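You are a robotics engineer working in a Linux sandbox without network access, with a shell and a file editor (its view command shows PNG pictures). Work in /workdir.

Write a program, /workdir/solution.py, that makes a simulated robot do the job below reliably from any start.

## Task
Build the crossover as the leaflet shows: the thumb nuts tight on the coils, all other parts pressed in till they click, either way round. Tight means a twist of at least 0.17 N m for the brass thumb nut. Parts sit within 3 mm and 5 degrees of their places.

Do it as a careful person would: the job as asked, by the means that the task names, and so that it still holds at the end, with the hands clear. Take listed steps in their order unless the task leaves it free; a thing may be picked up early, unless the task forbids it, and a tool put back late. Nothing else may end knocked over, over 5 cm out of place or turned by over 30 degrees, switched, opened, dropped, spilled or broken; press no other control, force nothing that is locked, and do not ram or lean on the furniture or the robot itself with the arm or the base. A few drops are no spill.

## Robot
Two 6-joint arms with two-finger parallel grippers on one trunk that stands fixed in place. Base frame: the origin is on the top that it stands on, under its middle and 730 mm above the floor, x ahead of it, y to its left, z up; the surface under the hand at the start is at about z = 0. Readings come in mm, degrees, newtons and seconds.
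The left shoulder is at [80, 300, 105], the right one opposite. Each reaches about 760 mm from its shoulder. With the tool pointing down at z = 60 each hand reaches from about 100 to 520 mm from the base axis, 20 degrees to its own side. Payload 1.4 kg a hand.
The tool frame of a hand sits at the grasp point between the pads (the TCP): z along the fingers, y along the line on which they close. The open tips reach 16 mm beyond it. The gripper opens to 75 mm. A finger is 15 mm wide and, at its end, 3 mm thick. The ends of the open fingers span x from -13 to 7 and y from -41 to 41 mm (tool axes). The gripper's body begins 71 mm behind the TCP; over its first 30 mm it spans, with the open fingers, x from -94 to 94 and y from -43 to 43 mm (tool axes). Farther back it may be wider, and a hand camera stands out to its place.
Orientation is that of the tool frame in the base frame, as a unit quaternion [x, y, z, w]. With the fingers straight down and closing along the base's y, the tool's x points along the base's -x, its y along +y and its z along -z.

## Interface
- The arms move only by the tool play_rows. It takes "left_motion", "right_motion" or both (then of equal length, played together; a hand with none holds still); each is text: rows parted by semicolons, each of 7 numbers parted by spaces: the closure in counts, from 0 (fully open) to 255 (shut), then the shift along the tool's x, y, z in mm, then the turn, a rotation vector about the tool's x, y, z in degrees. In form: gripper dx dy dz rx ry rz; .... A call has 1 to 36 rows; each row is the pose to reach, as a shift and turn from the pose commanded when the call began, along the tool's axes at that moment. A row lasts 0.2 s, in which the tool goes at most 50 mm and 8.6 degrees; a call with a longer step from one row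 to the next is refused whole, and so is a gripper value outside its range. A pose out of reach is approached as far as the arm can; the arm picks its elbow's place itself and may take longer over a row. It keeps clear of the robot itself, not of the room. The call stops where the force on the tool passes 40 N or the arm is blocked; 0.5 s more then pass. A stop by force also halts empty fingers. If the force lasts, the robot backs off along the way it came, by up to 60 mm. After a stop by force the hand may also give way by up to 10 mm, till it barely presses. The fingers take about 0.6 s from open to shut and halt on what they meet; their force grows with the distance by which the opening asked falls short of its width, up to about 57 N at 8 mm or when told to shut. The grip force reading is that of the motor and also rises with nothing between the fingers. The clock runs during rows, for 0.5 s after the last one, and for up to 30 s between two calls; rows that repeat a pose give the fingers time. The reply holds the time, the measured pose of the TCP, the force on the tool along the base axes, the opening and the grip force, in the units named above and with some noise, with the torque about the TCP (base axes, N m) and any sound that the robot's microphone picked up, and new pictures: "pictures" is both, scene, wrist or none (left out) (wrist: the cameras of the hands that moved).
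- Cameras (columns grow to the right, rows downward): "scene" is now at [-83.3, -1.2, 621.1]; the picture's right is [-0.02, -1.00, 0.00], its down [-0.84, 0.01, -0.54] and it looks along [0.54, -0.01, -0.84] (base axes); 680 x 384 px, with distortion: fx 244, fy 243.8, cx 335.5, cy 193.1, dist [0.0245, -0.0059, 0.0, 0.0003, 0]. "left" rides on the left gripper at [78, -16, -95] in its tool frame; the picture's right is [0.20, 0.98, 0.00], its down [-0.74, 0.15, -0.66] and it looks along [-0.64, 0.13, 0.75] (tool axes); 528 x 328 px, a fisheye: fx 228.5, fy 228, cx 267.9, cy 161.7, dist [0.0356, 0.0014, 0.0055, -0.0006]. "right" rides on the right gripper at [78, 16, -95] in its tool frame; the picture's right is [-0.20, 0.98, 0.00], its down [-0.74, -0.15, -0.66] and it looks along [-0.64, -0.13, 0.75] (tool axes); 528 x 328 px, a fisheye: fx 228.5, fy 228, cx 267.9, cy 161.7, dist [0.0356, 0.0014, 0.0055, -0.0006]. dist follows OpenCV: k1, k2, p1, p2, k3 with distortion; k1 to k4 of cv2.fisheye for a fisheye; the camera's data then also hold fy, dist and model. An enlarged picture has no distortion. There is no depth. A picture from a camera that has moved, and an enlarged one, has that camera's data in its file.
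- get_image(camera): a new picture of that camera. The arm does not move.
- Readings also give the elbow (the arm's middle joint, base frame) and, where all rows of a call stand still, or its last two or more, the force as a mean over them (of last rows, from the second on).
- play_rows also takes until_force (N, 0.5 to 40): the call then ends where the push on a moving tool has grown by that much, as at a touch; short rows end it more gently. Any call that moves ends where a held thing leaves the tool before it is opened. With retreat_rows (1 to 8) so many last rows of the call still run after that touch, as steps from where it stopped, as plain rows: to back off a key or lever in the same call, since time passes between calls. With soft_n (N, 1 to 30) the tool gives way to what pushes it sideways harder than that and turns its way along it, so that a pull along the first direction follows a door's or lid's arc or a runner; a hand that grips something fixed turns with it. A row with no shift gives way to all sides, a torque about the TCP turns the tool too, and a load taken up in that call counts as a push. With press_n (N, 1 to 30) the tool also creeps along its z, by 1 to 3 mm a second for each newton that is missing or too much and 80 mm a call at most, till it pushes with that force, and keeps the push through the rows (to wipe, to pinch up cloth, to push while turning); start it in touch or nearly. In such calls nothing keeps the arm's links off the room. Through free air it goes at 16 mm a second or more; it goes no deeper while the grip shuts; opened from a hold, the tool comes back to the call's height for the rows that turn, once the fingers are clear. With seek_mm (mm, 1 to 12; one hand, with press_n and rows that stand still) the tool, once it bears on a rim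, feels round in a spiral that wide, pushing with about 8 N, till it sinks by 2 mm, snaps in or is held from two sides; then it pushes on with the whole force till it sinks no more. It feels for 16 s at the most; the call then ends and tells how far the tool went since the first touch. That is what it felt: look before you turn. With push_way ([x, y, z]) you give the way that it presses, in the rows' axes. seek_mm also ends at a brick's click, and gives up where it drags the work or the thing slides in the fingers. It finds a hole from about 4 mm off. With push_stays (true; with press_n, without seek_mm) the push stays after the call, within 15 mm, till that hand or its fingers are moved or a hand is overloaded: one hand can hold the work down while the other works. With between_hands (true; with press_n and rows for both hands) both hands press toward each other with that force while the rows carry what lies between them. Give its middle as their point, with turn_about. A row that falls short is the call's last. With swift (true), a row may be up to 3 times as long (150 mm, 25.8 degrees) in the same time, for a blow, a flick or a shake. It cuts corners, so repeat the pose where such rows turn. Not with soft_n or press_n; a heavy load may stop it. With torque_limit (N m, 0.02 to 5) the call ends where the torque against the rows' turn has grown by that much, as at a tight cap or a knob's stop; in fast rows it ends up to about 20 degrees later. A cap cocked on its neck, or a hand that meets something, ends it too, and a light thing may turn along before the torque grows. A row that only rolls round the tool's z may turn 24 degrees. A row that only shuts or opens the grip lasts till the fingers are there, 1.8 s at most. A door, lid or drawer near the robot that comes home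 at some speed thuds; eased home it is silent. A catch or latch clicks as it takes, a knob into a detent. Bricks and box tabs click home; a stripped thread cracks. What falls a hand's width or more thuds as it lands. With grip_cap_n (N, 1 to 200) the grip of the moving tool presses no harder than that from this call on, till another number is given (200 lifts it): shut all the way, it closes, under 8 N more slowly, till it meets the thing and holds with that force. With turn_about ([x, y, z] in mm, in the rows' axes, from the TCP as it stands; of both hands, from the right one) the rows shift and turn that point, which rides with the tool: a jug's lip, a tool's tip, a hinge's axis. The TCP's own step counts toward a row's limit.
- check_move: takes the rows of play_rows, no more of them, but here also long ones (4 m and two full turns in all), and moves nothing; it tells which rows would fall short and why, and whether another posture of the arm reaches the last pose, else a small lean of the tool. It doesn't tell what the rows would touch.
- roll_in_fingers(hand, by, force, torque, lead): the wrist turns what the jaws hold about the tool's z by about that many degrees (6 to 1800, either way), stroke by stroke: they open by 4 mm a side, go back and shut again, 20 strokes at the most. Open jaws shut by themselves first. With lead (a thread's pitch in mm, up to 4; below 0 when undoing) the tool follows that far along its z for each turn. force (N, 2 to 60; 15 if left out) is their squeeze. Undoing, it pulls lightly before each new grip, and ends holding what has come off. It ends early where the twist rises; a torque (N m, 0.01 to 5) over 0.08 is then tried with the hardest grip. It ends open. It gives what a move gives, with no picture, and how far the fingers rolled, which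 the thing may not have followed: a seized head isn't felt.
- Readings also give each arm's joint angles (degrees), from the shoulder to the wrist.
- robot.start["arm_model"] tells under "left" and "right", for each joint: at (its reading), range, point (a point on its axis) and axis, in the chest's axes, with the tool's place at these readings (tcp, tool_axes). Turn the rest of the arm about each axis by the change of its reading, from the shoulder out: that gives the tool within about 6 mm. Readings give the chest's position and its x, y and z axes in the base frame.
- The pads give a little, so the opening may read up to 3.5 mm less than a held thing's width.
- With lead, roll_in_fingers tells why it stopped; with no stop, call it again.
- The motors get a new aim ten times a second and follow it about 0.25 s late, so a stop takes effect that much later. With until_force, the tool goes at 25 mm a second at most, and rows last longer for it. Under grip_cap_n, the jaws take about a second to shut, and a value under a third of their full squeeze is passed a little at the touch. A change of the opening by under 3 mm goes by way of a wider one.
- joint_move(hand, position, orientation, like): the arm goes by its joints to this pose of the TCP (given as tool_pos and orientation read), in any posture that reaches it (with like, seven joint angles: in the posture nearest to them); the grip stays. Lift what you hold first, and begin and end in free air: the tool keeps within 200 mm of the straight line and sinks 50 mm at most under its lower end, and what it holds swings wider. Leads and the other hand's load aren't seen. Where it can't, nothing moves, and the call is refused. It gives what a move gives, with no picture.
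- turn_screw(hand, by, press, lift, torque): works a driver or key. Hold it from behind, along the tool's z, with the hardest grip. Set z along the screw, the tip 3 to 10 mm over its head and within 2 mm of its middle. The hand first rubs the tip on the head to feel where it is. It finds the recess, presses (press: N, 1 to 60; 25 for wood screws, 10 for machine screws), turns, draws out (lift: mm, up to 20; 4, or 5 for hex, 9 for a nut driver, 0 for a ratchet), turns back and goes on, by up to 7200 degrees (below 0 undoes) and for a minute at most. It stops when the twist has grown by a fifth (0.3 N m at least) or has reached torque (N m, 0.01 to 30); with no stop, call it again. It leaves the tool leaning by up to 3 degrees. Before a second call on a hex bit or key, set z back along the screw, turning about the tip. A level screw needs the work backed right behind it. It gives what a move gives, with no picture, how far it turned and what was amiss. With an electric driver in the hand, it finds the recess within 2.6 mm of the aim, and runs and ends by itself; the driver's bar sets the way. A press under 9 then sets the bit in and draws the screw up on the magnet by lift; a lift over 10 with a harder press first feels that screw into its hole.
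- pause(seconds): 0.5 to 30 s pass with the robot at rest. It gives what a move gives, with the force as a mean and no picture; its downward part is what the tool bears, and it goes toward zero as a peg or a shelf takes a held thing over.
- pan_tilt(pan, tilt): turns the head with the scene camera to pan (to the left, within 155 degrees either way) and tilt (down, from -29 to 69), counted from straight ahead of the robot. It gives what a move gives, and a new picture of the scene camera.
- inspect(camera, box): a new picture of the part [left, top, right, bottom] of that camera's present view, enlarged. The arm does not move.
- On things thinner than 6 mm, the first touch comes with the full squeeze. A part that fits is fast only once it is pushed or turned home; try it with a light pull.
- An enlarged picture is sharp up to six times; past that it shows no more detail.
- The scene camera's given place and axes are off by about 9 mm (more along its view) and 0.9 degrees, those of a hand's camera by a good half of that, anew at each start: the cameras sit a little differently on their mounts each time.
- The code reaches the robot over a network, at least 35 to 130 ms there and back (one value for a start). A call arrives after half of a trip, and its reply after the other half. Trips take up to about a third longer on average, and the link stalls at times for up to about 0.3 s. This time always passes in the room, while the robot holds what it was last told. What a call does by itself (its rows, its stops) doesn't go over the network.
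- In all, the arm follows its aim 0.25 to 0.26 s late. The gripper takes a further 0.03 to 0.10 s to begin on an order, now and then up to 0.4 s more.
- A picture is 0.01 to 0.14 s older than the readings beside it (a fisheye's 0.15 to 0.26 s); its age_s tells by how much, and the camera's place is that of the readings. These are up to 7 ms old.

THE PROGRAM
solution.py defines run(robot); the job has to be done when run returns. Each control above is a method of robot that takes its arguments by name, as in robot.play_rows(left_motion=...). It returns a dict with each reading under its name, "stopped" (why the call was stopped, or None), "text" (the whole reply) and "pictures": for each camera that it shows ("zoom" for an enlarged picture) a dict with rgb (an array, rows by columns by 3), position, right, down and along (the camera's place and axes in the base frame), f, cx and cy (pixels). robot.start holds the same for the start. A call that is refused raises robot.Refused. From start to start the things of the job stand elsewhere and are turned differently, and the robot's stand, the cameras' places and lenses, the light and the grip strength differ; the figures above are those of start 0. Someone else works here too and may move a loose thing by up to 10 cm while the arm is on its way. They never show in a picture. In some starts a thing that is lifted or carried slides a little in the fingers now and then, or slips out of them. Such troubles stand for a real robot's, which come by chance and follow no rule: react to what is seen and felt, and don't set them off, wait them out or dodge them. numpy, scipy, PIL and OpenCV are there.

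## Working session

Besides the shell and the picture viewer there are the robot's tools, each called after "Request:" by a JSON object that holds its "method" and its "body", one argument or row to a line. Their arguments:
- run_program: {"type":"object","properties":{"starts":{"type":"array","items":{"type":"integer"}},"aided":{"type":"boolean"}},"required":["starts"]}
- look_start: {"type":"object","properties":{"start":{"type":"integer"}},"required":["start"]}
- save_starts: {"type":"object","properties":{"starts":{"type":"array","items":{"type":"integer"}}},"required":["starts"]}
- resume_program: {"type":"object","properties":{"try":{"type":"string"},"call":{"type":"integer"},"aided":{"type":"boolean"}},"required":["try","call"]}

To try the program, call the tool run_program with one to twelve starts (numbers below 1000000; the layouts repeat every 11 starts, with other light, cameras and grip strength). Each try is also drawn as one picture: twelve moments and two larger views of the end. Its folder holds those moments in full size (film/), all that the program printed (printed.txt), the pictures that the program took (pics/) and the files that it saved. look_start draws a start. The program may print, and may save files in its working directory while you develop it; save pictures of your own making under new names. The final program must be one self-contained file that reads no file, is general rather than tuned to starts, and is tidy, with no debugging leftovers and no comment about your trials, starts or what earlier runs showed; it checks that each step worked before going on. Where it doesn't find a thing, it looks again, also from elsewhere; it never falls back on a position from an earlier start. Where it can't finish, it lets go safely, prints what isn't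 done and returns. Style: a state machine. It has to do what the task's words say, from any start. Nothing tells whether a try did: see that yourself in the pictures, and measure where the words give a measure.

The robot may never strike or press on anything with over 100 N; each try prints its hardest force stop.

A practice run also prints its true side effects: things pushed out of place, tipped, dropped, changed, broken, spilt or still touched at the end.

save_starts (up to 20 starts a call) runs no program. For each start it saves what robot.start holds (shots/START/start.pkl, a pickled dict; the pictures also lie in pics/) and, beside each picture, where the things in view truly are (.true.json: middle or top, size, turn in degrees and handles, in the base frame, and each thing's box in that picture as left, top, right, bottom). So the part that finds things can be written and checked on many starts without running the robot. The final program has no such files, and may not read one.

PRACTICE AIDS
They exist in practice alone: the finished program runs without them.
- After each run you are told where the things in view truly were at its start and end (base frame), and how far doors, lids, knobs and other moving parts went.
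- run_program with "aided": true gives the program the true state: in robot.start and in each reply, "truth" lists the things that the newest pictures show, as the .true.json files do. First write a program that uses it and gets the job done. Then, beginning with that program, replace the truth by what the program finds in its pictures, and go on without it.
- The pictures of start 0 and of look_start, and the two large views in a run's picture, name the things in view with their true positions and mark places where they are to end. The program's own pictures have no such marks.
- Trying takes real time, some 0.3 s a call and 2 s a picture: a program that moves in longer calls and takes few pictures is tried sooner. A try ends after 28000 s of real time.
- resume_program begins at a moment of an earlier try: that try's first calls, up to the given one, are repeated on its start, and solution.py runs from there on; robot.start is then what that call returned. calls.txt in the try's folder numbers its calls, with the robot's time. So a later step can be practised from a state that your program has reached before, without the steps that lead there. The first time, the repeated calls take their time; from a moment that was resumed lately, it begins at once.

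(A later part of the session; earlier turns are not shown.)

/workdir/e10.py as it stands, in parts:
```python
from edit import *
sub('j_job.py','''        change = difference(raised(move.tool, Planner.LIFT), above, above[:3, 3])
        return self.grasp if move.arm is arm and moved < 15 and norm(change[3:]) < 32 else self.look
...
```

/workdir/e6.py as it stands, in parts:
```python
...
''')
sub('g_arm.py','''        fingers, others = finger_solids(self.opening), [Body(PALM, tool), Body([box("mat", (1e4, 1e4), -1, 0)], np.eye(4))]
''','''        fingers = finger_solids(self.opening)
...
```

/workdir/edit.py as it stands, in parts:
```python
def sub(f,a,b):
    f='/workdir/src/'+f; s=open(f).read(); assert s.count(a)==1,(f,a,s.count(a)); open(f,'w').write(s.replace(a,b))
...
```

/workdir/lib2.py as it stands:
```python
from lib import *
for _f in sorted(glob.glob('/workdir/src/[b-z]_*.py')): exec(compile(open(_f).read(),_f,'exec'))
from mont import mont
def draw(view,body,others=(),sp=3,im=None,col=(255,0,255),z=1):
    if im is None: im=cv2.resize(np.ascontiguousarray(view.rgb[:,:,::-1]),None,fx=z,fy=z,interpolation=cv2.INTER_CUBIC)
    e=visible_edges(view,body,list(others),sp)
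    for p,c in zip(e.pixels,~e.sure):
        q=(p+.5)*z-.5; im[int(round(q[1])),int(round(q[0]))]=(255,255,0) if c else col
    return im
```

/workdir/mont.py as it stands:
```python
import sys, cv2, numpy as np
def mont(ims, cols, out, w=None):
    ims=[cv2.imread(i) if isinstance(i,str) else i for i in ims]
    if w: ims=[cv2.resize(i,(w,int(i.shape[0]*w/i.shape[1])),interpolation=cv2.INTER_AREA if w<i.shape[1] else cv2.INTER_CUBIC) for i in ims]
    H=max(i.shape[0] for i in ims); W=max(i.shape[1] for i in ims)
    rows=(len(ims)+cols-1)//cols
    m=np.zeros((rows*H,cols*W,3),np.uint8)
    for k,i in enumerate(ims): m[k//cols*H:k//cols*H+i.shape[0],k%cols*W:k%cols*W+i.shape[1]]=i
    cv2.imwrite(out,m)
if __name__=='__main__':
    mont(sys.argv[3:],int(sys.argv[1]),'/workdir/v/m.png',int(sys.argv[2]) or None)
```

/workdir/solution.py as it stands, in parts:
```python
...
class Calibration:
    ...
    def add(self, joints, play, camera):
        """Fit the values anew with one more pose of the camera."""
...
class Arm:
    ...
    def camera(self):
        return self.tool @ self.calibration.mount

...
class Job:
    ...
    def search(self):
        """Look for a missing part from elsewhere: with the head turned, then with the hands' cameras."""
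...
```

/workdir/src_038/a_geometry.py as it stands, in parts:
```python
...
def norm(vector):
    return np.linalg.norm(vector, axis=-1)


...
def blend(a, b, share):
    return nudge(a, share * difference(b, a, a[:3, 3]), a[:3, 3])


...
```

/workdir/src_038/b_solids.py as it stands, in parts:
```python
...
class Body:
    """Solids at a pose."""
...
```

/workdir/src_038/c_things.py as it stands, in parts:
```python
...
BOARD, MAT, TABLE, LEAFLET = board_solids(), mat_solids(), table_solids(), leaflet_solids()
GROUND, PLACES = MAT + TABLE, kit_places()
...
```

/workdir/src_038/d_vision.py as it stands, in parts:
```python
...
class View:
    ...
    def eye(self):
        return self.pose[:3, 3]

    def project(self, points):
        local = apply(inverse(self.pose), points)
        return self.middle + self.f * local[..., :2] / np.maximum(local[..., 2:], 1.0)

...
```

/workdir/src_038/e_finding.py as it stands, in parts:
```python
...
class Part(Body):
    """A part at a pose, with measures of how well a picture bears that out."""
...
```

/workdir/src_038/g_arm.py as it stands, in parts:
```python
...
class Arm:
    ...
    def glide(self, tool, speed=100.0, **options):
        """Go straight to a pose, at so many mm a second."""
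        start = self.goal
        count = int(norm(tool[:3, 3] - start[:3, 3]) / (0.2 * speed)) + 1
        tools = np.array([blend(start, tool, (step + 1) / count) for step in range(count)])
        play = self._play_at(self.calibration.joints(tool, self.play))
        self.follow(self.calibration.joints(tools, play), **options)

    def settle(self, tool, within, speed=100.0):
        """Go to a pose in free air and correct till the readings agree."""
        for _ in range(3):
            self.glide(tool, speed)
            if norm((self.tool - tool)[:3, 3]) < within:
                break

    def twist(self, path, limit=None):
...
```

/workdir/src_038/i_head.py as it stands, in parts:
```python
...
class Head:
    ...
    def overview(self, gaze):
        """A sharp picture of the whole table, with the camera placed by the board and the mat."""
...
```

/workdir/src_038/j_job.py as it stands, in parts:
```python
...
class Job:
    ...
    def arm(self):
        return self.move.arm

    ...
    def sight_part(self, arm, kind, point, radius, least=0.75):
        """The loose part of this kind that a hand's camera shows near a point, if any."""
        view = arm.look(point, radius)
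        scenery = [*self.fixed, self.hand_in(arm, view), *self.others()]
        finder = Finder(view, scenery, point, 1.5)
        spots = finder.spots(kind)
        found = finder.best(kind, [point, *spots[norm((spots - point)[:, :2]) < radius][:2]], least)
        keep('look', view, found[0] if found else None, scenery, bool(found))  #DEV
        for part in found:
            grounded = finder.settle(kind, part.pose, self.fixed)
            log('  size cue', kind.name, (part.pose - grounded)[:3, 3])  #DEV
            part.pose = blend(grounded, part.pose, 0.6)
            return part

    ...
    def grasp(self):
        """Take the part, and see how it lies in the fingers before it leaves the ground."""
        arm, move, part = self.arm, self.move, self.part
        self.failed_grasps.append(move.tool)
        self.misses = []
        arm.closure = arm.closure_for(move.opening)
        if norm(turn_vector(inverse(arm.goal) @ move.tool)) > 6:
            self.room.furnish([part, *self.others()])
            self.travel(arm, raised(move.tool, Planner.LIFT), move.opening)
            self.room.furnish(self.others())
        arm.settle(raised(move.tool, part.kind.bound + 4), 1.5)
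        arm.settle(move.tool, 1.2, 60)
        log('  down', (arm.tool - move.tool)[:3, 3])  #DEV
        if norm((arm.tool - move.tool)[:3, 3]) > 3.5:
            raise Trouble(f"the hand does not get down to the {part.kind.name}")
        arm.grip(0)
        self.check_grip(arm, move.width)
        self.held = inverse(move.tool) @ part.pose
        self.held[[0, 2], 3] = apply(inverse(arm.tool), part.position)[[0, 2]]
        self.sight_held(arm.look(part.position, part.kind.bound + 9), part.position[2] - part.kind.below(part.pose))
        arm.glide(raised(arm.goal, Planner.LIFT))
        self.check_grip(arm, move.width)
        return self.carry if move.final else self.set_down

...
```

```bash
cd /workdir && cat > e11.py <<'EOF'
from edit import *
sub('g_arm.py','''        """Go to a pose in free air and correct till the readings agree."""
        for _ in range(3):
            self.glide(tool, speed)
            if norm((self.tool - tool)[:3, 3]) < within:
                break
''','''        """Go to a pose in free air and correct till the readings agree, unless something is in the way."""
        for corrections in range(5):
            self.glide(tool, speed)
            gap = norm((self.tool - tool)[:3, 3])
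            if gap < within or (corrections and gap > 8):
                break
''')
sub('j_job.py','''        if norm((arm.tool - move.tool)[:3, 3]) > 3.5:
''','''        gap = (arm.tool - move.tool)[:3, 3]
        if np.hypot(norm(gap[:2]), max(gap[2], 0)) > 3.5:
''')
sub('j_job.py','''            part.pose = blend(grounded, part.pose, 0.6)
''','''            part.pose = blend(part.pose, grounded, 2.4 / max(norm((grounded - part.pose)[:3, 3]), 6))
''')
EOF
python e11.py; cat src/i_head.py src/a_geometry.py; sed -n 1,24p src/f_room.py
```

```text
# ----------------------------------------------------------------------------
# The scene camera, which finds the board and gives the overview of the table.
# ----------------------------------------------------------------------------

class Head:
    GAZES = [(0, 48), (14, 52), (-14, 52)]

    def __init__(self, robot):
        self.robot = robot
        self.base = None  # the robot's base in the board's frame

    def overview(self, gaze):
        """A sharp picture of the whole table, with the camera placed by the board and the mat."""
        pan, tilt = self.GAZES[gaze % len(self.GAZES)]
        picture = self.robot.pan_tilt(pan=pan, tilt=tilt)["pictures"]["scene"]
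        base = self._green_patch(View(picture, camera_pose(picture))) if self.base is None else self.base
        self.wide = View(picture, base @ camera_pose(picture))
        corners = self.wide.project(lattice((-245, -435, TABLE_TOP), (255, 395, 22), 1000))
        low, high = corners.min(0), corners.max(0)
        size = ((high - low)[1] / 2 + 4) * self.wide.size / self.wide.size[1]
        tiles = [self._enlarged((low + high) / 2 + (size - 4) * (column, row), size)
                 for row in (-0.5, 0.5) for column in (-1, 0, 1)]
        view = View(mosaic(tiles), self.wide.pose)
        table = [Body(TABLE, np.eye(4))]
        guess = search_pose(view, [spin(z=angle) for angle in (-3, 0, 3)], BOARD, [Body(MAT, np.eye(4))], 66, 3, 14)
        fit = fit_pose(view, Body(BOARD + MAT, guess), table, information(20, 1.5), (3, 3, 2, 1), 9)
        log('  overview', round(fit.support, 2), step_of(fit.pose))  #DEV
        if fit.support < 0.55:
            raise Trouble("the board does not show in the scene picture")
        view.pose = inverse(fit.pose) @ view.pose
        if self.base is None:
            ray = View(picture, camera_pose(picture)).rays(self.wide.project(fit.pose[:3, 3]))
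            middle = picture["position"] + ray * (-TABLE_TOP - picture["position"][2]) / ray[2]
            self.base = inverse(shift(*middle) @ spin(z=turn_vector(inverse(base) @ fit.pose)[2]))
        self.wide.pose = view.pose
        view.light = view.light_on_mat([Body(BOARD + GROUND, np.eye(4))])
        return view

    def _enlarged(self, middle, size):
        middle = np.clip(middle, size / 2, self.wide.size - size / 2)
        box = [int(edge) for edge in (*(middle - size / 2), *(middle + size / 2))]
        return self.robot.inspect(camera="scene", box=box)["pictures"]["zoom"]

    @staticmethod
    def _green_patch(view):
        """The base's pose as judged from the largest patch of the board's green."""
        green = likelihoods(view.colours.reshape(-1, 3)).argmax(1)
        green = np.isin(green, [MATERIALS.index(name) for name in ("board", "trace", "green")]).reshape(view.size[::-1])
        rays = view.rays(pixel_grid((0, 0), view.size, 1))
        patches, count = ndimage.label(ndimage.binary_closing(green & (rays[..., 2] < -0.4)))
        if not count:
            raise Trouble("the board does not show in the scene picture")
        rays = rays[patches == np.bincount(patches[patches > 0]).argmax()]
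        points = view.eye + rays * (-TABLE_TOP - view.eye[2]) / rays[:, 2:]
        middle, sides, angle = cv2.minAreaRect(points[:, :2].astype(np.float32))
        return inverse(shift(*middle, -TABLE_TOP) @ spin(z=wrap(angle + 90 * (sides[0] > sides[1]), 180)))

    def leaflet(self):
        """The leaflet, which stands behind the mat."""
        picture = self._enlarged(self.wide.project((283, -25, 107)), self.wide.f * self.wide.size / self.wide.size[0])
        view, ground = View(picture, self.wide.pose), [Body(GROUND, np.eye(4))]
        guesses = [shift(205, y, TABLE_TOP) @ spin(z=angle) for y in (-45, 45) for angle in (-4, 0, 4)]
        guess = search_pose(view, guesses, LEAFLET, ground, 50, 2)
        guess = view.slide(guess, 0, TABLE_TOP)
        fit = fit_pose(view, Body(LEAFLET, guess), ground, information((30, 30, 0.1), (0.05, 0.05, 5)), (3, 3, 2, 1))
        log('  leaflet', round(fit.support, 2), step_of(fit.pose))  #DEV
        return Body(LEAFLET, fit.pose)
import functools
import itertools
from collections import Counter
from dataclasses import dataclass

import cv2
import numpy as np
from numpy.linalg import inv as inverse
from scipy import ndimage
from scipy.optimize import least_squares
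from scipy.spatial import ConvexHull
from scipy.spatial.transform import Rotation

# ----------------------------------------------------------------------------
# Geometry. Poses are 4 x 4 matrices; lengths are in mm, angles in degrees.
# ----------------------------------------------------------------------------

X, Y, Z = np.eye(3)
DOWN = np.diag([-1.0, 1.0, -1.0])
HANDS = ("left", "right")


def pose(rotation=None, position=(0, 0, 0)):
    matrix = np.eye(4)
    matrix[:3, 3] = position
    if rotation is not None:
        matrix[:3, :3] = rotation
    return matrix


def shift(x=0.0, y=0.0, z=0.0):
    return pose(None, (x, y, z))


def turn(vector):
    """Rotation matrix of a rotation vector."""
    return cv2.Rodrigues(np.radians(np.asarray(vector, float)))[0]


def spin(x=0.0, y=0.0, z=0.0):
    return pose(turn((x, y, z)))


def turn_vector(rotation):
    return Rotation.from_matrix(rotation[..., :3, :3]).as_rotvec(degrees=True)


def step_of(matrix):
    """The shift and the turn of one pose or of a stack of them."""
    return np.concatenate([matrix[..., :3, 3], turn_vector(matrix)], -1)


def motion(step):
    """The pose of a shift step[:3] and a turn step[3:]."""
    return pose(turn(step[3:]), step[:3])


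def apply(matrix, points):
    return np.asarray(points, float) @ matrix[:3, :3].T + matrix[:3, 3]


def norm(vector):
    return np.linalg.norm(vector, axis=-1)


def unit(vector):
    vector = np.asarray(vector, float)
    return vector / np.maximum(norm(vector), 1e-9)[..., None]


def angle_between(a, b):
    return float(np.degrees(np.arccos(np.clip(unit(a) @ unit(b), -1, 1))))


def wrap(angle, period=360.0):
    return (angle + period / 2) % period - period / 2


def align(a, b):
    """The smallest rotation that takes direction a to direction b."""
    axis = np.cross(a, b)
    if norm(axis) < 1e-6:
        axis = np.cross(a, X if abs(a[0]) < 0.9 else Y)
    return turn(unit(axis) * angle_between(a, b))


def nudge(matrix, step, pivot):
    """The pose after a world shift step[:3] and a turn step[3:] about the pivot."""
    rotation = turn(step[3:])
    return pose(rotation, pivot + step[:3] - rotation @ pivot) @ matrix


def difference(a, b, pivot):
    """The step that nudges pose b into pose a."""
    delta = a @ inverse(b)
    return np.r_[apply(delta, pivot) - pivot, turn_vector(delta)]


def along_ray(matrix, eye, ray, level):
    """A pose moved on to a ray from an eye, at a given height."""
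    return pose(matrix[:3, :3], eye + ray * (level - eye[2]) / ray[2])


def blend(a, b, share):
    return nudge(a, share * difference(b, a, a[:3, 3]), a[:3, 3])


class Kinematics:
    """Closed-form kinematics of one arm, taken from the robot's own arm model.

    The joints are swing, shoulder, elbow, wrist pitch, wrist yaw and roll.
    """

    JOINTS = [0, 1, 3, 4, 5, 6]

    def __init__(self, model, chest):
        self.at = np.array(model["at"])[self.JOINTS]
        self.low, self.high = np.array(model["range"])[self.JOINTS].T
        self.points = apply(chest, np.array(model["point"])[self.JOINTS])
        self.axes = unit(np.array(model["axis"])[self.JOINTS] @ chest[:3, :3].T)
        tool_axes = Rotation.from_matrix(np.array(model["tool_axes"]).T).as_matrix()
        self.home = chest @ pose(tool_axes, model["tcp"])
        base, shoulder, elbow, pitch, yaw, roll = self.points
        wrist = roll + self.axes[5] * ((yaw - roll) @ self.axes[5])
        out = np.cross(self.axes[1], Z)
        self.base = np.r_[base[:2], shoulder[2]]
        self.shoulder_out = (shoulder - base) @ out
        links = np.array([elbow - shoulder, pitch - elbow, wrist - pitch])
        self.lengths = norm(links)
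        self.wrist_in_tool = apply(inverse(self.home), wrist)
        self.signs = np.array([self.axes[0, 2], 1, 1, 1, -self.axes[4] @ out,
                               self.axes[5] @ self.home[:3, 2]]).round()
        self.zero = self.at - self.signs * self._angles(self.home[None])[0]
        self.mast = self.zero[0] + self.signs[0] * np.degrees(np.arctan2(-base[1], -base[0]))
        self.twists = np.zeros((6, 4, 4))
        self.twists[:, :3, :3] = np.cross(np.eye(3), self.axes[:, None])
        self.twists[:, :3, 3] = np.cross(self.points, self.axes)

    def _angles(self, tools):
        rotation = tools[:, :3, :3]
        wrist = rotation @ self.wrist_in_tool + tools[:, :3, 3] - self.base
        swing = np.arctan2(wrist[:, 1], wrist[:, 0])
        out = np.stack([np.cos(swing), np.sin(swing), 0 * swing], 1)
        side = np.cross(Z, out)
        along = rotation[:, :, 2]
        yaw = -np.arcsin(np.clip((along * side).sum(1), -1, 1))
        dip = np.arctan2(-along[:, 2], (along * out).sum(1))
        back = -np.sin(dip)[:, None] * out - np.cos(dip)[:, None] * Z
        roll = np.arctan2(-(rotation[:, :, 1] * back).sum(1), (rotation[:, :, 0] * back).sum(1))
        upper, fore, hand = self.lengths
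        reach = norm(wrist[:, :2]) - self.shoulder_out - hand * np.cos(dip)
        rise = wrist[:, 2] + hand * np.sin(dip)
        cosine = (reach ** 2 + rise ** 2 - upper ** 2 - fore ** 2) / (2 * upper * fore)
        bend = np.arccos(np.where(np.abs(cosine) <= 1, cosine, np.nan))
        lift = np.arctan2(rise, reach) + np.arctan2(fore * np.sin(bend), upper + fore * np.cos(bend))
        return np.degrees(np.stack([swing, -lift, bend, dip + lift - bend, yaw, roll], 1))

    def solve(self, tools):
        """Joint angles for one tool pose or a stack of them; NaN where out of reach."""
        tools = np.asarray(tools)
        joints = self.zero + self.signs * self._angles(tools.reshape(-1, 4, 4))
        return joints.reshape(*tools.shape[:-2], 6)

    def margin(self, joints):
        """Degrees left to the nearest joint limit, to a swing into the mast or to a stretched elbow."""
        room = np.minimum(joints - self.low, self.high - joints)
        room[..., 0] = np.minimum(room[..., 0], np.abs(joints[..., 0] - self.mast) - 15)
        room[..., 2] = np.minimum(room[..., 2], joints[..., 2] - 30)
        return np.nan_to_num(room.min(-1), nan=-90.0)

    def _links(self, joints):
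        """How each link has moved from its place in the model."""
        angles = np.radians(joints - self.at)[..., None, None]
        links = np.eye(4) + np.sin(angles) * self.twists + (1 - np.cos(angles)) * (self.twists @ self.twists)
        for joint in range(1, 6):
            links[..., joint, :, :] = links[..., joint - 1, :, :] @ links[..., joint, :, :]
        return links

    def tool(self, joints):
        return self._links(joints)[..., -1, :, :] @ self.home

    def gap(self, joints, balls):
        """How far balls on the tool (x, y, z, radius) are from the foot of the pedestal and from the upper arm."""
        links = self._links(joints)
        tools, gaps = links[:, -1] @ self.home, []
        for frames, (start, end), radius in ((tools, self.base + [(5, -78, -64), (5, 78, -64)], 43),
                                             (inverse(links[:, 1]) @ tools, self.points[1:3], 52)):
            offsets = balls[:, :3] @ frames[:, :3, :3].swapaxes(1, 2) + frames[:, None, :3, 3] - start
            shares = np.clip(offsets @ (end - start) / norm(end - start) ** 2, 0, 1)
            gaps.append(norm(offsets - shares[..., None] * (end - start)) - radius - balls[:, 3])
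        return np.min(gaps, (0, 2))

    def levers(self, joints, point):
        """How fast a point of the tool moves with each joint, in mm to the radian."""
        links = self._links(joints)
        place = links[..., -1:, :3, :] @ (self.home @ np.r_[point, 1])
        axes = (links[..., :3, :3] @ self.axes[..., None])[..., 0]
        pivots = (links[..., :3, :3] @ self.points[..., None])[..., 0] + links[..., :3, 3]
        return np.cross(axes, place - pivots)


# ----------------------------------------------------------------------------
# The hand's shape, and the room that there is for it.
# ----------------------------------------------------------------------------

TIP, FULL_OPENING = 16.0, 75.0
FINGER_SECTIONS = np.array([  # z, back x, front x, thickness
    (TIP, -1.4, 2.2, 0.3), (15, -4.7, 7, 2.8), (0, -19.9, 7, 5), (-11, -28.6, 7, 6.4), (-60, -67.5, 7, 23)])
PALM = [box("finger", (77, 200), -80, -57, (-31.5, 0))]


def finger_solids(opening):
    """Both fingers in the tool's frame, from the tips backwards."""
    def corners(section, side):
        z, back, front, thickness = section
        inner = opening / 2 + 0.036 * (TIP - z)
        return [(x, side * y, z) for x, depth in ((back, min(thickness, 2)), (front, thickness))
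                for y in (inner, inner + depth)]

    return [Hull("finger", corners(a, side) + corners(b, side))
            for a, b in zip(FINGER_SECTIONS, FINGER_SECTIONS[1:]) for side in (-1, 1)]
```

```bash
cd /workdir && cat > e12.py <<'EOF'
from edit import *
sub('a_geometry.py','''import functools
''','''"""Build the loudspeaker crossover as its leaflet shows.

The scene camera finds the board and the loose parts, and each arm is calibrated against the
board with its own camera. A state machine (Job) then takes the parts in the leaflet's order:
it looks at each from close by, grasps it, sets it down for a new grasp where need be, brings
it to its place by the hand's camera, and presses it in till it clicks or turns it till it is
tight. After a trouble it frees the hands and looks at the table afresh.
"""

import functools
''')
EOF
python e12.py && python build.py final && rm -rf src_039 && cp -r src src_039 && grep -n "DEV\|log(\|keep(\|track(\|open(\|pickle" solution.py; awk 'length>120' solution.py | wc -l; python -m pyflakes solution.py 2>&1 | head; python - <<'EOF'
import ast,builtins
s=open('/workdir/solution.py').read(); t=ast.parse(s)
defs=set(dir(builtins))
for n in ast.walk(t):
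    if isinstance(n,(ast.FunctionDef,ast.ClassDef)): defs.add(n.name)
    elif isinstance(n,ast.Name) and not isinstance(n.ctx,ast.Load): defs.add(n.id)
    elif isinstance(n,ast.arg): defs.add(n.arg)
    elif isinstance(n,ast.alias): defs.add(n.asname or n.name)
    elif isinstance(n,ast.ExceptHandler) and n.name: defs.add(n.name)
print('undefined',{n.id for n in ast.walk(t) if isinstance(n,ast.Name) and n.id not in defs})
import re
print('unused',[n.name for n in ast.walk(t) if isinstance(n,ast.FunctionDef) and len(re.findall(r'\b'+n.name+r'\b',s))<2])
print('attrs',[a for a in ('.support','.colour') ], [l.strip() for l in s.splitlines() if re.search(r'(seen|part)\.(support|colour)\b',l)])
EOF
```

```text
2380 lines
370:    return np.log(np.asarray(rgb, np.float32) + 10) @ basis.T
1074:        agreement = np.clip(np.log(own[np.arange(len(own)), material[seen]] / other + 1e-9) / 2.5, -1, 1)
0
python3.13: No module named pyflakes
undefined set()
unused ['__post_init__']
attrs ['.support', '.colour'] []
```

Request:
{"method": "run_program", "body": {
  "starts": [224,225,226,227]
}}

```text
start 224: the program ran to its end; ended at 1202 s after 673 calls; force stops 0; side effects: none; picture: runs/039_start224/film.png
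truly, at the start (base frame, mm): large copper coil middle [309.0, 326.0, 26.0], turned 67.0 degrees; medium copper coil middle [532.0, 392.0, 21.0], turned -99.0 degrees; small copper coil middle [208.0, 314.0, 22.0], turned -154.0 degrees; brass thumb nut middle [487.0, 22.0, 21.0], turned 139.0 degrees; brass thumb nut middle [467.0, 318.0, 21.0], turned -134.0 degrees; brass thumb nut middle [325.0, 430.0, 21.0], turned 63.0 degrees; ceramic resistor middle [496.0, -270.0, 20.0], turned -138.0 degrees; ceramic resistor middle [249.0, 19.0, 20.0], turned 12.0 degrees; green terminal block middle [287.0, -277.0, 21.0], turned 124.0 degrees; green terminal block middle [169.0, -11.0, 10.0], turned -135.0 degrees; orange blade fuse middle [480.0, -37.0, 22.0], turned -140.0 degrees; yellow can capacitor middle [552.0, -277.0, 23.0], turned 121.0 degrees; blue can capacitor middle [375.0, -210.0, 31.0], turned -81.0 degrees; red can capacitor middle [171.0, -245.0, 18.0], turned 62.0 degrees; black can capacitor middle [496.0, -84.0, 26.0], turned 164.0 degrees; circuit board middle [357.0, 65.0, 38.0], turned -90.0 degrees
truly, at the end (base frame, mm): large copper coil middle [398.0, 151.0, 37.0], turned 67.0 degrees; medium copper coil middle [397.0, 74.0, 35.0], turned -55.0 degrees; small copper coil middle [397.0, 6.0, 33.0], turned -139.0 degrees; brass thumb nut middle [398.0, 73.0, 57.0], turned 119.0 degrees; brass thumb nut middle [398.0, 150.0, 61.0], turned 167.0 degrees; brass thumb nut middle [398.0, 5.0, 53.0], turned -42.0 degrees; ceramic resistor middle [317.0, -39.0, 31.0], turned -90.0 degrees; ceramic resistor middle [318.0, -6.0, 31.0], turned 90.0 degrees; green terminal block middle [357.0, -74.0, 32.0], turned 90.0 degrees; green terminal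 block middle [358.0, 204.0, 32.0], turned -90.0 degrees; orange blade fuse middle [405.0, -47.0, 33.0], turned -90.0 degrees; yellow can capacitor middle [321.0, 161.0, 44.0], turned 31.0 degrees; blue can capacitor middle [321.0, 112.0, 42.0], turned -66.0 degrees; red can capacitor middle [321.0, 69.0, 40.0], turned -148.0 degrees; black can capacitor middle [321.0, 30.0, 37.0], turned 179.0 degrees; circuit board middle [358.0, 65.0, 38.0], turned -90.0 degrees
truly, parts that move: flight case left latch turns from 0 (shut) to 70 (open) degrees: 0 at the start, 0 to 0 on the way, 0 at the end
Fitted: the large coil at (40, 85).
Fitted: the medium coil at (40, 8).
Fitted: the small coil at (40, -60).
Fitted: the thumb nut at (40, 85).
Fitted: the thumb nut at (40, 8).
Fitted: the thumb nut at (40, -60).
Fitted: the resistor at (-40, -72).
Fitted: the resistor at (-40, -105).
Fitted: the terminal block at (0, -139).
Fitted: the terminal block at (0, 139).
Fitted: the fuse at (48, -112).
Fitted: the black capacitor at (-37, -36).
Fitted: the red capacitor at (-37, 3).
Fitted: the blue capacitor at (-37, 47).
Fitted: the yellow capacitor at (-37, 95).

start 225: the program ran to its end; ended at 1098 s after 623 calls; force stops 0; side effects: none; picture: runs/039_start225/film.png
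truly, at the start (base frame, mm): large copper coil middle [330.0, 287.0, 26.0], turned 97.0 degrees; medium copper coil middle [210.0, 68.0, 24.0], turned -145.0 degrees; small copper coil middle [460.0, 372.0, 22.0], turned 145.0 degrees; brass thumb nut middle [167.0, 218.0, 10.0], turned 86.0 degrees; brass thumb nut middle [233.0, 169.0, 21.0], turned -144.0 degrees; brass thumb nut middle [198.0, 347.0, 21.0], turned 29.0 degrees; ceramic resistor middle [509.0, -81.0, 20.0], turned -179.0 degrees; ceramic resistor middle [393.0, -151.0, 20.0], turned 14.0 degrees; green terminal block middle [174.0, 139.0, 16.0], turned -71.0 degrees; green terminal block middle [260.0, -297.0, 21.0], turned 36.0 degrees; orange blade fuse middle [447.0, -233.0, 22.0], turned 162.0 degrees; yellow can capacitor middle [327.0, -193.0, 34.0], turned -134.0 degrees; blue can capacitor middle [490.0, -226.0, 31.0], turned -95.0 degrees; red can capacitor middle [465.0, 23.0, 29.0], turned 110.0 degrees; black can capacitor middle [178.0, -119.0, 15.0], turned -108.0 degrees; circuit board middle [357.0, 65.0, 38.0], turned -90.0 degrees
truly, at the end (base frame, mm): large copper coil middle [398.0, 151.0, 37.0], turned 173.0 degrees; medium copper coil middle [397.0, 74.0, 35.0], turned -115.0 degrees; small copper coil middle [398.0, 5.0, 33.0], turned 85.0 degrees; brass thumb nut middle [398.0, 151.0, 61.0], turned 104.0 degrees; brass thumb nut middle [398.0, 74.0, 57.0], turned -114.0 degrees; brass thumb nut middle [398.0, 6.0, 53.0], turned -92.0 degrees; ceramic resistor middle [318.0, -39.0, 31.0], turned -90.0 degrees; ceramic resistor middle [318.0, -6.0, 31.0], turned -90.0 degrees; green terminal block middle [358.0, 205.0, 32.0], turned 90.0 degrees; green terminal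 block middle [358.0, -73.0, 32.0], turned 90.0 degrees; orange blade fuse middle [406.0, -46.0, 33.0], turned -90.0 degrees; yellow can capacitor middle [321.0, 161.0, 45.0], turned -133.0 degrees; blue can capacitor middle [321.0, 113.0, 42.0], turned 86.0 degrees; red can capacitor middle [321.0, 69.0, 40.0], turned -11.0 degrees; black can capacitor middle [321.0, 30.0, 37.0], turned -154.0 degrees; cable reeler crank middle [306.0, 680.0, 312.0], turned to 0.0 degrees (shut 0.0, open 360.0)
truly, parts that move: flight case left latch turns from 0 (shut) to 70 (open) degrees: 0 at the start, 0 to 0 on the way, 0 at the end; cable reeler crank turns from 0 (shut) to 360 (open) degrees: 0 at the start, 0 to 0 on the way, 0 at the end
Fitted: the large coil at (40, 85).
Fitted: the medium coil at (40, 8).
Fitted: the small coil at (40, -60).
Fitted: the thumb nut at (40, 85).
Fitted: the thumb nut at (40, 8).
Fitted: the thumb nut at (40, -60).
Fitted: the resistor at (-40, -72).
Fitted: the resistor at (-40, -105).
Fitted: the terminal block at (0, -139).
Fitted: the terminal block at (0, 139).
Fitted: the fuse at (48, -112).
Fitted: the black capacitor at (-37, -36).
Fitted: the red capacitor at (-37, 3).
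Fitted: the blue capacitor at (-37, 47).
Fitted: the yellow capacitor at (-37, 95).

start 226: the program ran to its end; ended at 1728 s after 1011 calls; force stops 1, the hardest at 40 N; side effects: none; picture: runs/039_start226/film.png
truly, at the start (base frame, mm): large copper coil middle [194.0, 241.0, 26.0], turned 16.0 degrees; medium copper coil middle [451.0, 395.0, 24.0], turned 25.0 degrees; small copper coil middle [486.0, 198.0, 22.0], turned 158.0 degrees; brass thumb nut middle [313.0, 384.0, 21.0], turned 18.0 degrees; brass thumb nut middle [242.0, 75.0, 21.0], turned 66.0 degrees; brass thumb nut middle [155.0, 87.0, 10.0], turned 27.0 degrees; ceramic resistor middle [547.0, -172.0, 9.0], turned 20.0 degrees; ceramic resistor middle [180.0, -15.0, 16.0], turned -101.0 degrees; green terminal block middle [296.0, -333.0, 8.0], turned 45.0 degrees; green terminal block middle [140.0, -219.0, 10.0], turned 134.0 degrees; orange blade fuse middle [197.0, -239.0, 22.0], turned -78.0 degrees; yellow can capacitor middle [443.0, -254.0, 34.0], turned -164.0 degrees; blue can capacitor middle [569.0, -263.0, 20.0], turned 127.0 degrees; red can capacitor middle [359.0, -187.0, 29.0], turned -54.0 degrees; black can capacitor middle [268.0, -247.0, 26.0], turned 43.0 degrees; circuit board middle [357.0, 65.0, 38.0], turned -90.0 degrees
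truly, at the end (base frame, mm): large copper coil middle [238.0, 94.0, 42.0], turned 58.0 degrees; medium copper coil middle [235.0, 17.0, 40.0], turned -40.0 degrees; small copper coil middle [231.0, -51.0, 37.0], turned 125.0 degrees; brass thumb nut middle [229.0, -51.0, 58.0], turned -118.0 degrees; brass thumb nut middle [235.0, 94.0, 66.0], turned 94.0 degrees; brass thumb nut middle [232.0, 17.0, 62.0], turned 56.0 degrees; ceramic resistor middle [150.0, -92.0, 26.0], turned -93.0 degrees; ceramic resistor middle [152.0, -59.0, 27.0], turned 88.0 degrees; green terminal block middle [201.0, 150.0, 33.0], turned -93.0 degrees; green terminal block middle [188.0, -128.0, 32.0], turned 87.0 degrees; orange blade fuse middle [237.0, -103.0, 38.0], turned -93.0 degrees; yellow can capacitor middle [161.0, 108.0, 42.0], turned 71.0 degrees; blue can capacitor middle [159.0, 60.0, 39.0], turned -163.0 degrees; red can capacitor middle [157.0, 16.0, 36.0], turned -149.0 degrees; black can capacitor middle [156.0, -23.0, 33.0], turned 54.0 degrees; cable reeler crank middle [306.0, 680.0, 312.0], turned to 0.0 degrees (shut 0.0, open 360.0)
truly, parts that move: flight case left latch turns from 0 (shut) to 70 (open) degrees: 0 at the start, 0 to 0 on the way, 0 at the end; cable reeler crank turns from 0 (shut) to 360 (open) degrees: 0 at the start, 0 to 0 on the way, 0 at the end
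Fitted: the large coil at (40, 85).
Fitted: the medium coil at (40, 8).
Fitted: the small coil at (40, -60).
Fitted: the thumb nut at (40, 85).
Fitted: the thumb nut at (40, 8).
Fitted: the thumb nut at (40, -60).
Fitted: the resistor at (-40, -72).
The resistor lies in its place but does not click, so it is taken to be upside down.
Fitted: the resistor at (-40, -105).
Fitted: the terminal block at (0, -139).
Fitted: the terminal block at (0, 139).
Fitted: the fuse at (48, -112).
Fitted: the black capacitor at (-37, -36).
Fitted: the red capacitor at (-37, 3).
Fitted: the blue capacitor at (-37, 47).
Fitted: the yellow capacitor at (-37, 95).
verify: the board does not show in the scene picture
survey: the board does not show in the scene picture
Fitted: the red capacitor at (-37, 3).
Fitted: the blue capacitor at (-37, 47).
Fitted: the yellow capacitor at (-37, 95).
verify: the board does not show in the scene picture
survey: the board does not show in the scene picture
carry: the large coil can't be fitted the way it lies in the fingers
survey: the board does not show in the scene picture
survey: the board does not show in the scene picture
survey: the board does not show in the scene picture
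survey: the board does not show in the scene picture
survey: the board does not show in the scene picture
survey: the board does not show in the scene picture
survey: the board does not show in the scene picture
survey: the board does not show in the scene picture
Not done: the large coil at (40, 85) is not fitted.
Not done: the thumb nut at (40, 85) is not fitted.
Not done: the terminal block at (0, 139) is not fitted.
Not done: the black capacitor at (-37, -36) is not fitted.
Not done: the red capacitor at (-37, 3) is not fitted.
Not done: the blue capacitor at (-37, 47) is not fitted.
Not done: the yellow capacitor at (-37, 95) is not fitted.

start 227: the program ran to its end; ended at 1361 s after 724 calls; force stops 1, the hardest at 40 N; side effects: none; picture: runs/039_start227/film.png
truly, at the start (base frame, mm): large copper coil middle [379.0, 412.0, 26.0], turned -30.0 degrees; medium copper coil middle [483.0, 133.0, 24.0], turned 78.0 degrees; small copper coil middle [492.0, 259.0, 22.0], turned -133.0 degrees; brass thumb nut middle [215.0, 146.0, 21.0], turned -9.0 degrees; brass thumb nut middle [567.0, 323.0, 10.0], turned 83.0 degrees; brass thumb nut middle [221.0, 336.0, 21.0], turned -22.0 degrees; ceramic resistor middle [481.0, -233.0, 20.0], turned 59.0 degrees; ceramic resistor middle [481.0, -172.0, 20.0], turned 31.0 degrees; green terminal block middle [163.0, 120.0, 10.0], turned 176.0 degrees; green terminal block middle [230.0, -7.0, 21.0], turned 86.0 degrees; orange blade fuse middle [174.0, -194.0, 5.0], turned 143.0 degrees; yellow can capacitor middle [477.0, -65.0, 34.0], turned -53.0 degrees; blue can capacitor middle [393.0, -263.0, 31.0], turned -122.0 degrees; red can capacitor middle [550.0, -270.0, 18.0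], turned -174.0 degrees; black can capacitor middle [158.0, -73.0, 15.0], turned 113.0 degrees; circuit board middle [357.0, 65.0, 38.0], turned -90.0 degrees
truly, at the end (base frame, mm): large copper coil middle [398.0, 150.0, 37.0], turned -106.0 degrees; medium copper coil middle [398.0, 73.0, 35.0], turned 77.0 degrees; small copper coil middle [397.0, 6.0, 33.0], turned -178.0 degrees; brass thumb nut middle [398.0, 150.0, 61.0], turned 13.0 degrees; brass thumb nut middle [397.0, 5.0, 53.0], turned 67.0 degrees; brass thumb nut middle [398.0, 73.0, 57.0], turned -48.0 degrees; ceramic resistor middle [317.0, -6.0, 31.0], turned 90.0 degrees; ceramic resistor middle [317.0, -39.0, 31.0], turned -90.0 degrees; green terminal block middle [358.0, 204.0, 32.0], turned -91.0 degrees; green terminal block middle [357.0, -74.0, 32.0], turned 90.0 degrees; orange blade fuse middle [405.0, -47.0, 33.0], turned 90.0 degrees; yellow can capacitor middle [321.0, 161.0, 44.0], turned 158.0 degrees; blue can capacitor middle [321.0, 113.0, 42.0], turned -90.0 degrees; red can capacitor middle [321.0, 69.0, 40.0], turned -130.0 degrees; black can capacitor middle [320.0, 30.0, 37.0], turned 97.0 degrees; cable reeler crank middle [306.0, 680.0, 312.0], turned to 0.0 degrees (shut 0.0, open 360.0)
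truly, parts that move: flight case left latch turns from 0 (shut) to 70 (open) degrees: 0 at the start, 0 to 0 on the way, 0 at the end; cable reeler crank turns from 0 (shut) to 360 (open) degrees: 0 at the start, 0 to 0 on the way, 0 at the end
Fitted: the large coil at (40, 85).
Fitted: the medium coil at (40, 8).
Fitted: the small coil at (40, -60).
Fitted: the thumb nut at (40, 85).
Fitted: the thumb nut at (40, 8).
grasp: the hand does not get down to the thumb nut
grasp: the hand does not get down to the thumb nut
set_down: the left arm was stopped: stopped in row 3 (left hand): the force on the tool passed its limit at 40 N (the readings are from after the stop); the commanded pose is now the measured one
Fitted: the thumb nut at (40, -60).
Fitted: the resistor at (-40, -105).
Fitted: the resistor at (-40, -72).
Fitted: the terminal block at (0, -139).
Fitted: the terminal block at (0, 139).
Fitted: the fuse at (48, -112).
release: the right arm was stopped: stopped in row 3 (right hand): the held thing left the tool; the commanded pose is now the measured one
Fitted: the black capacitor at (-37, -36).
Fitted: the red capacitor at (-37, 3).
Fitted: the blue capacitor at (-37, 47).
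Fitted: the yellow capacitor at (-37, 95).
```

View /workdir/runs/039_start226/film.png

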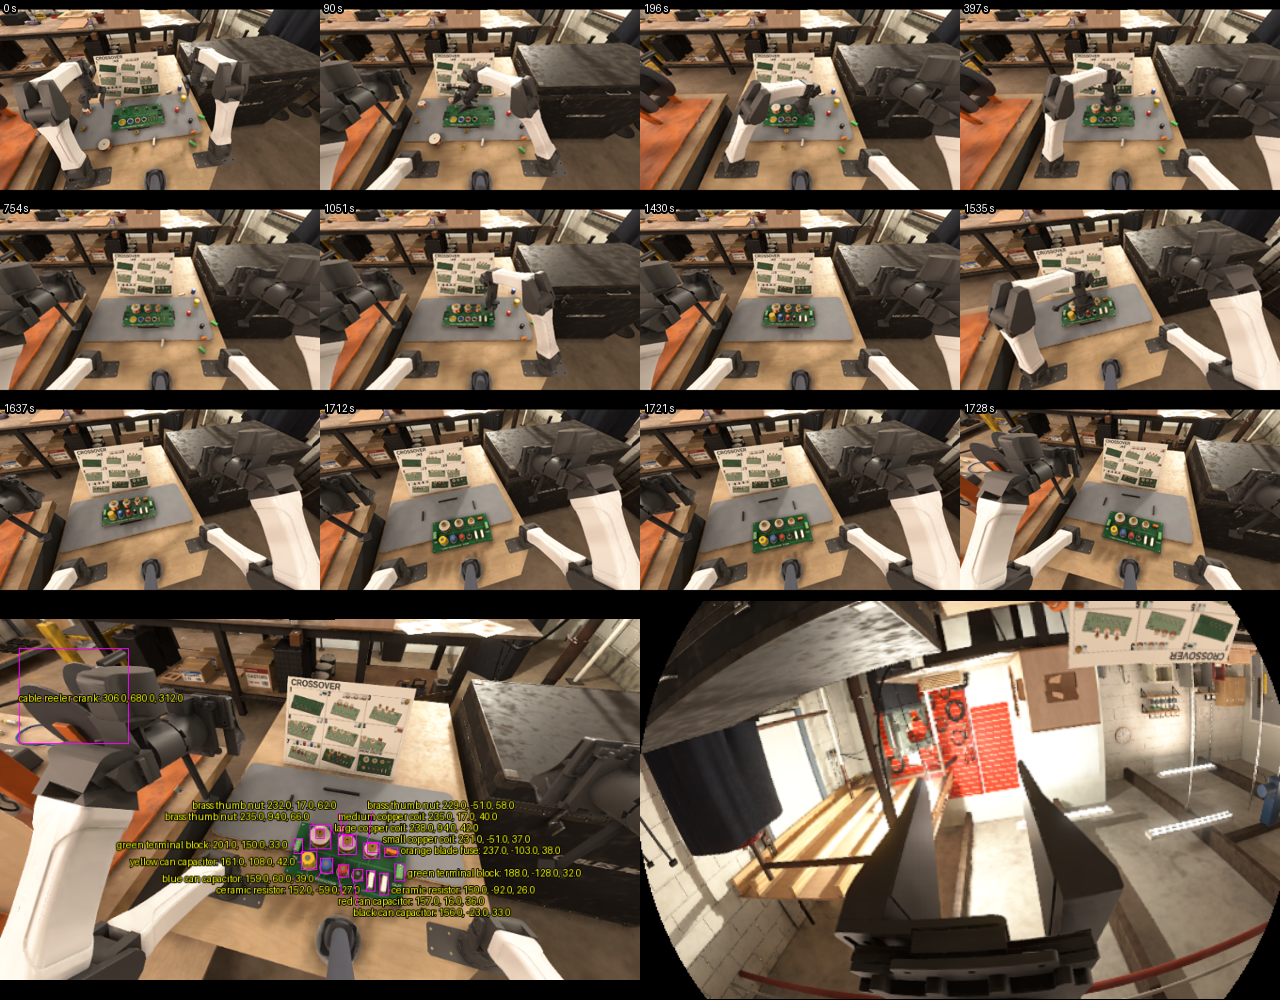

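```bash
cd /workdir/runs/039_start226; ls; ls pics | wc -l; ls film; grep -n -i "stop\|thud\|snap" calls.txt | cut -c1-220 | tail -30; sed -n 1,3p calls.txt | cut -c1-300
```

```text
calls.txt
film
film.png
pics
printed.txt
solution.py
588
00_0s.png
01_90s.png
02_196s.png
03_397s.png
04_754s.png
05_1051s.png
06_1430s.png
07_1535s.png
08_1637s.png
09_1712s.png
10_1721s.png
11_1728s.png
1 2.6 s play_rows
2 3.5 s joint_move
3 6.4 s play_rows
```

```bash
cd /workdir/runs/039_start226 && grep -n "pan_tilt" calls.txt | tr '\n' ';'; echo; ls pics | grep -i "scene" | tr '\n' ' '; echo; ls pics | head -12; cat pics/$(ls pics | grep json | sed -n 5p); sed -n 1,12p /workdir/lib.py
```

```text
5:5 8.5 s pan_tilt;757:757 1430.4 s pan_tilt;764:764 1434.4 s pan_tilt;771:771 1438.5 s pan_tilt;778:778 1446.4 s pan_tilt;785:785 1451.1 s pan_tilt;792:792 1455.3 s pan_tilt;894:894 1617.0 s pan_tilt;901:901 1620.9 s pan_tilt;908:908 1624.9 s pan_tilt;915:915 1633.0 s pan_tilt;922:922 1637.4 s pan_tilt;956:956 1704.5 s pan_tilt;963:963 1707.9 s pan_tilt;970:970 1711.6 s pan_tilt;977:977 1714.6 s pan_tilt;984:984 1717.8 s pan_tilt;991:991 1721.0 s pan_tilt;998:998 1724.0 s pan_tilt;1005:1005 1727.2 s pan_tilt;
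000_scene.json 000_scene.png 006_scene.json 006_scene.png 1016_scene.json 1016_scene.png 1023_scene.json 1023_scene.png 1030_scene.json 1030_scene.png 1037_scene.json 1037_scene.png 1044_scene.json 1044_scene.png 1051_scene.json 1051_scene.png 1058_scene.json 1058_scene.png 1065_scene.json 1065_scene.png 815_scene.json 815_scene.png 822_scene.json 822_scene.png 829_scene.json 829_scene.png 836_scene.json 836_scene.png 843_scene.json 843_scene.png 850_scene.json 850_scene.png 954_scene.json 954_scene.png 961_scene.json 961_scene.png 968_scene.json 968_scene.png 975_scene.json 975_scene.png 982_scene.json 982_scene.png 
000_left.json
000_left.png
000_right.json
000_right.png
000_scene.json
000_scene.png
006_scene.json
006_scene.png
007_zoom.json
007_zoom.png
008_zoom.json
008_zoom.png
{"position": [-72.6, 0.1, 634.5], "right": [0.0006, -1.0, 0.0], "down": [-0.7423, -0.0005, -0.67], "along": [0.67, 0.0004, -0.7423], "f": 1158.6, "cx": 1070.2, "cy": 164.6, "age_s": 0.029}import pickle, os, sys, time, glob, json
for _f in sorted(glob.glob('/workdir/src/a_*.py')): exec(compile(open(_f).read(),_f,'exec'))
np.set_printoptions(precision=2, suppress=True, linewidth=200)
def meas(r,h): return pose(Rotation.from_quat(r[h+'_orientation']).as_matrix(), r[h+'_tool_pos'])
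def campose(p): return pose(Rotation.from_matrix(np.array([p['right'],p['down'],p['along']]).T).as_matrix(),p['position'])
def down(yaw=0,pitch=0,roll=0): return turn([0,0,yaw])@DOWN@turn([0,pitch,0])@turn([roll,0,0])
class Dev:
    def __init__(s,robot):
        s.robot=robot; s.r=robot.start; s.log=[]; s.grip={'left':0,'right':0}; s.f=open('log.txt','w')
        s.cmd={h:pose(DOWN,s.r[h+'_tool_pos']) for h in HANDS}
        s.k={h:Kinematics(s.r['arm_model'][h],pose(np.array(s.r['chest axes']).T,s.r['chest position'])) for h in HANDS}
        s.log.append(('start',{},s.r,dict(s.cmd),s.r))
```

```bash
cd /workdir && cat > tov.py <<'EOF'
from lib2 import *
import lib2, json
def pic(run,n,name):
    d=json.load(open(f'/workdir/runs/{run}/pics/{n:03d}_{name}.json')); d['rgb']=cv2.imread(f'/workdir/runs/{run}/pics/{n:03d}_{name}.png')[:,:,::-1]; return d
class Replay:
    Refused=KeyError
    def __init__(s,run): s.run=run; s.start=pickle.load(open('/workdir/shots/0/start.pkl','rb')); s.ns=sorted(int(os.path.basename(f).split('_')[0]) for f in glob.glob(f'/workdir/runs/{run}/pics/*_scene.png'))[1:]
    def pan_tilt(s,pan,tilt): s.n=s.at; return dict(pictures=dict(scene=pic(s.run,s.n,'scene')))
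    def inspect(s,camera,box): s.n+=1; return dict(pictures=dict(zoom=pic(s.run,s.n,'zoom')))
lib2.log=print; lib2.keep=lambda *a:None
if __name__=='__main__':
    run=sys.argv[1]; R=Replay(run); H=Head(R); ims=[]
    FIT=[Part(p.kind,p.pose) for p in PLACES]
    for n in R.ns[:int(sys.argv[2])]:
        R.at=n; print(n)
        try: v=H.overview(0)
        except Trouble as e: print(e); continue
        if n>6:
            im=draw(v,Body(BOARD+MAT,np.eye(4)),FIT,3,col=(0,255,255))
            for p in FIT: im=draw(v,p,[q for q in FIT if q is not p]+[Body(BOARD+MAT,np.eye(4))],2,im=im)
            c=v.project(np.zeros(3)).astype(int); ims.append(im[max(c[1]-230,0):c[1]+200,max(c[0]-330,0):c[0]+330])
    mont(ims[:4],2,'/workdir/v/m.png')
EOF
export OMP_NUM_THREADS=1; python tov.py 039_start226 7; grep -h "overview" runs/03[78]*/log.txt | awk '{print $2}' | sort | tr '\n' ' '; for r in runs/03[5678]*; do grep "overview" $r/log.txt | tail -1 | cut -c1-80; done
```

```text
6
  overview 0.87 [ 0.04 -0.71 -2.77 -0.98 -0.06 -0.84]
815
  overview 0.53 [ 2.95  1.16 -3.46 -1.21  0.45 -0.52]
the board does not show in the scene picture
822
  overview 0.53 [ 2.96  1.14 -3.51 -1.2   0.44 -0.52]
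the board does not show in the scene picture
829
  overview 0.58 [ 4.43  2.29 -0.4  -1.07  0.01 -0.35]
836
  overview 0.59 [ 4.43  2.36 -0.45 -1.06  0.01 -0.32]
843
  overview 0.6 [-2.35  2.7  -1.52 -0.83  1.07 -0.51]
850
  overview 0.6 [-2.43  2.61 -1.31 -0.79  1.07 -0.52]
0.66 0.67 0.67 0.68 0.68 0.69 0.69 0.69 0.69 0.69 0.69 0.69 0.69 0.69 0.69 0.7 0.7 0.73 0.75 0.77 0.78 0.78 0.8 0.81 0.81 0.81 0.82 0.82 0.83 0.85 0.85 0.86 0.86 0.86 0.86 0.87 0.87 0.88 0.88 0.89 0.89 0.89 0.89 0.89 0.9 0.9 0.91   overview 0.7 [ 5.12  1.61 -6.71  0.12  0.33 -0.03]
  overview 0.68 [ 2.1   0.93 -1.94 -0.59 -0.71 -0.14]
  overview 0.68 [ 4.27  1.36 -5.71  0.23  0.43 -0.08]
  overview 0.69 [ 3.51  0.68 -4.24  0.62  0.31 -0.1 ]
  overview 0.69 [ 0.06  0.8   0.42 -0.48 -0.21 -0.21]
  overview 0.68 [ 2.7   1.07 -2.76  0.23  0.19 -0.12]
  overview 0.68 [ 2.19  0.04 -3.76 -0.14 -0.34  0.1 ]
  overview 0.67 [-17.75  -2.06  25.26  -0.01  -0.68  -0.18]
  overview 0.69 [ 5.58  1.44 -7.16 -0.55  0.14  0.03]
  overview 0.67 [-11.06  -1.32  15.84   0.38  -0.32  -0.17]
  overview 0.69 [ 7.85  1.11 -9.88 -0.28  0.36  0.03]
  overview 0.69 [-1.25  0.03  2.25  0.28  0.14 -0.1 ]
  overview 0.7 [ 0.47  0.67 -0.65  0.56 -0.16  0.05]
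  overview 0.68 [ 6.6   1.03 -8.87 -0.96 -0.14 -0.01]
  overview 0.69 [ 3.67  0.7  -5.08 -0.37 -0.01 -0.19]
  overview 0.66 [ 7.58  1.22 -9.83 -0.09  0.73 -0.17]
  overview 0.69 [-5.21 -0.02  8.37 -0.86 -0.22 -0.19]
  overview 0.7 [-7.73 -0.68 10.36 -0.29 -1.67 -0.04]
  overview 0.69 [ 5.86  1.02 -7.45 -0.04  0.3  -0.02]
  overview 0.67 [-1.08 -0.73  2.61  0.79 -0.22  0.21]
  overview 0.69 [ 2.33  0.25 -2.8  -0.28  0.04 -0.21]
  overview 0.69 [-11.74  -1.78  16.68   0.49   0.3   -0.08]
  overview 0.68 [ 6.5   1.36 -8.1   0.21  0.29  0.24]
  overview 0.69 [ 3.16  1.   -3.53  0.68  0.83  0.18]
```

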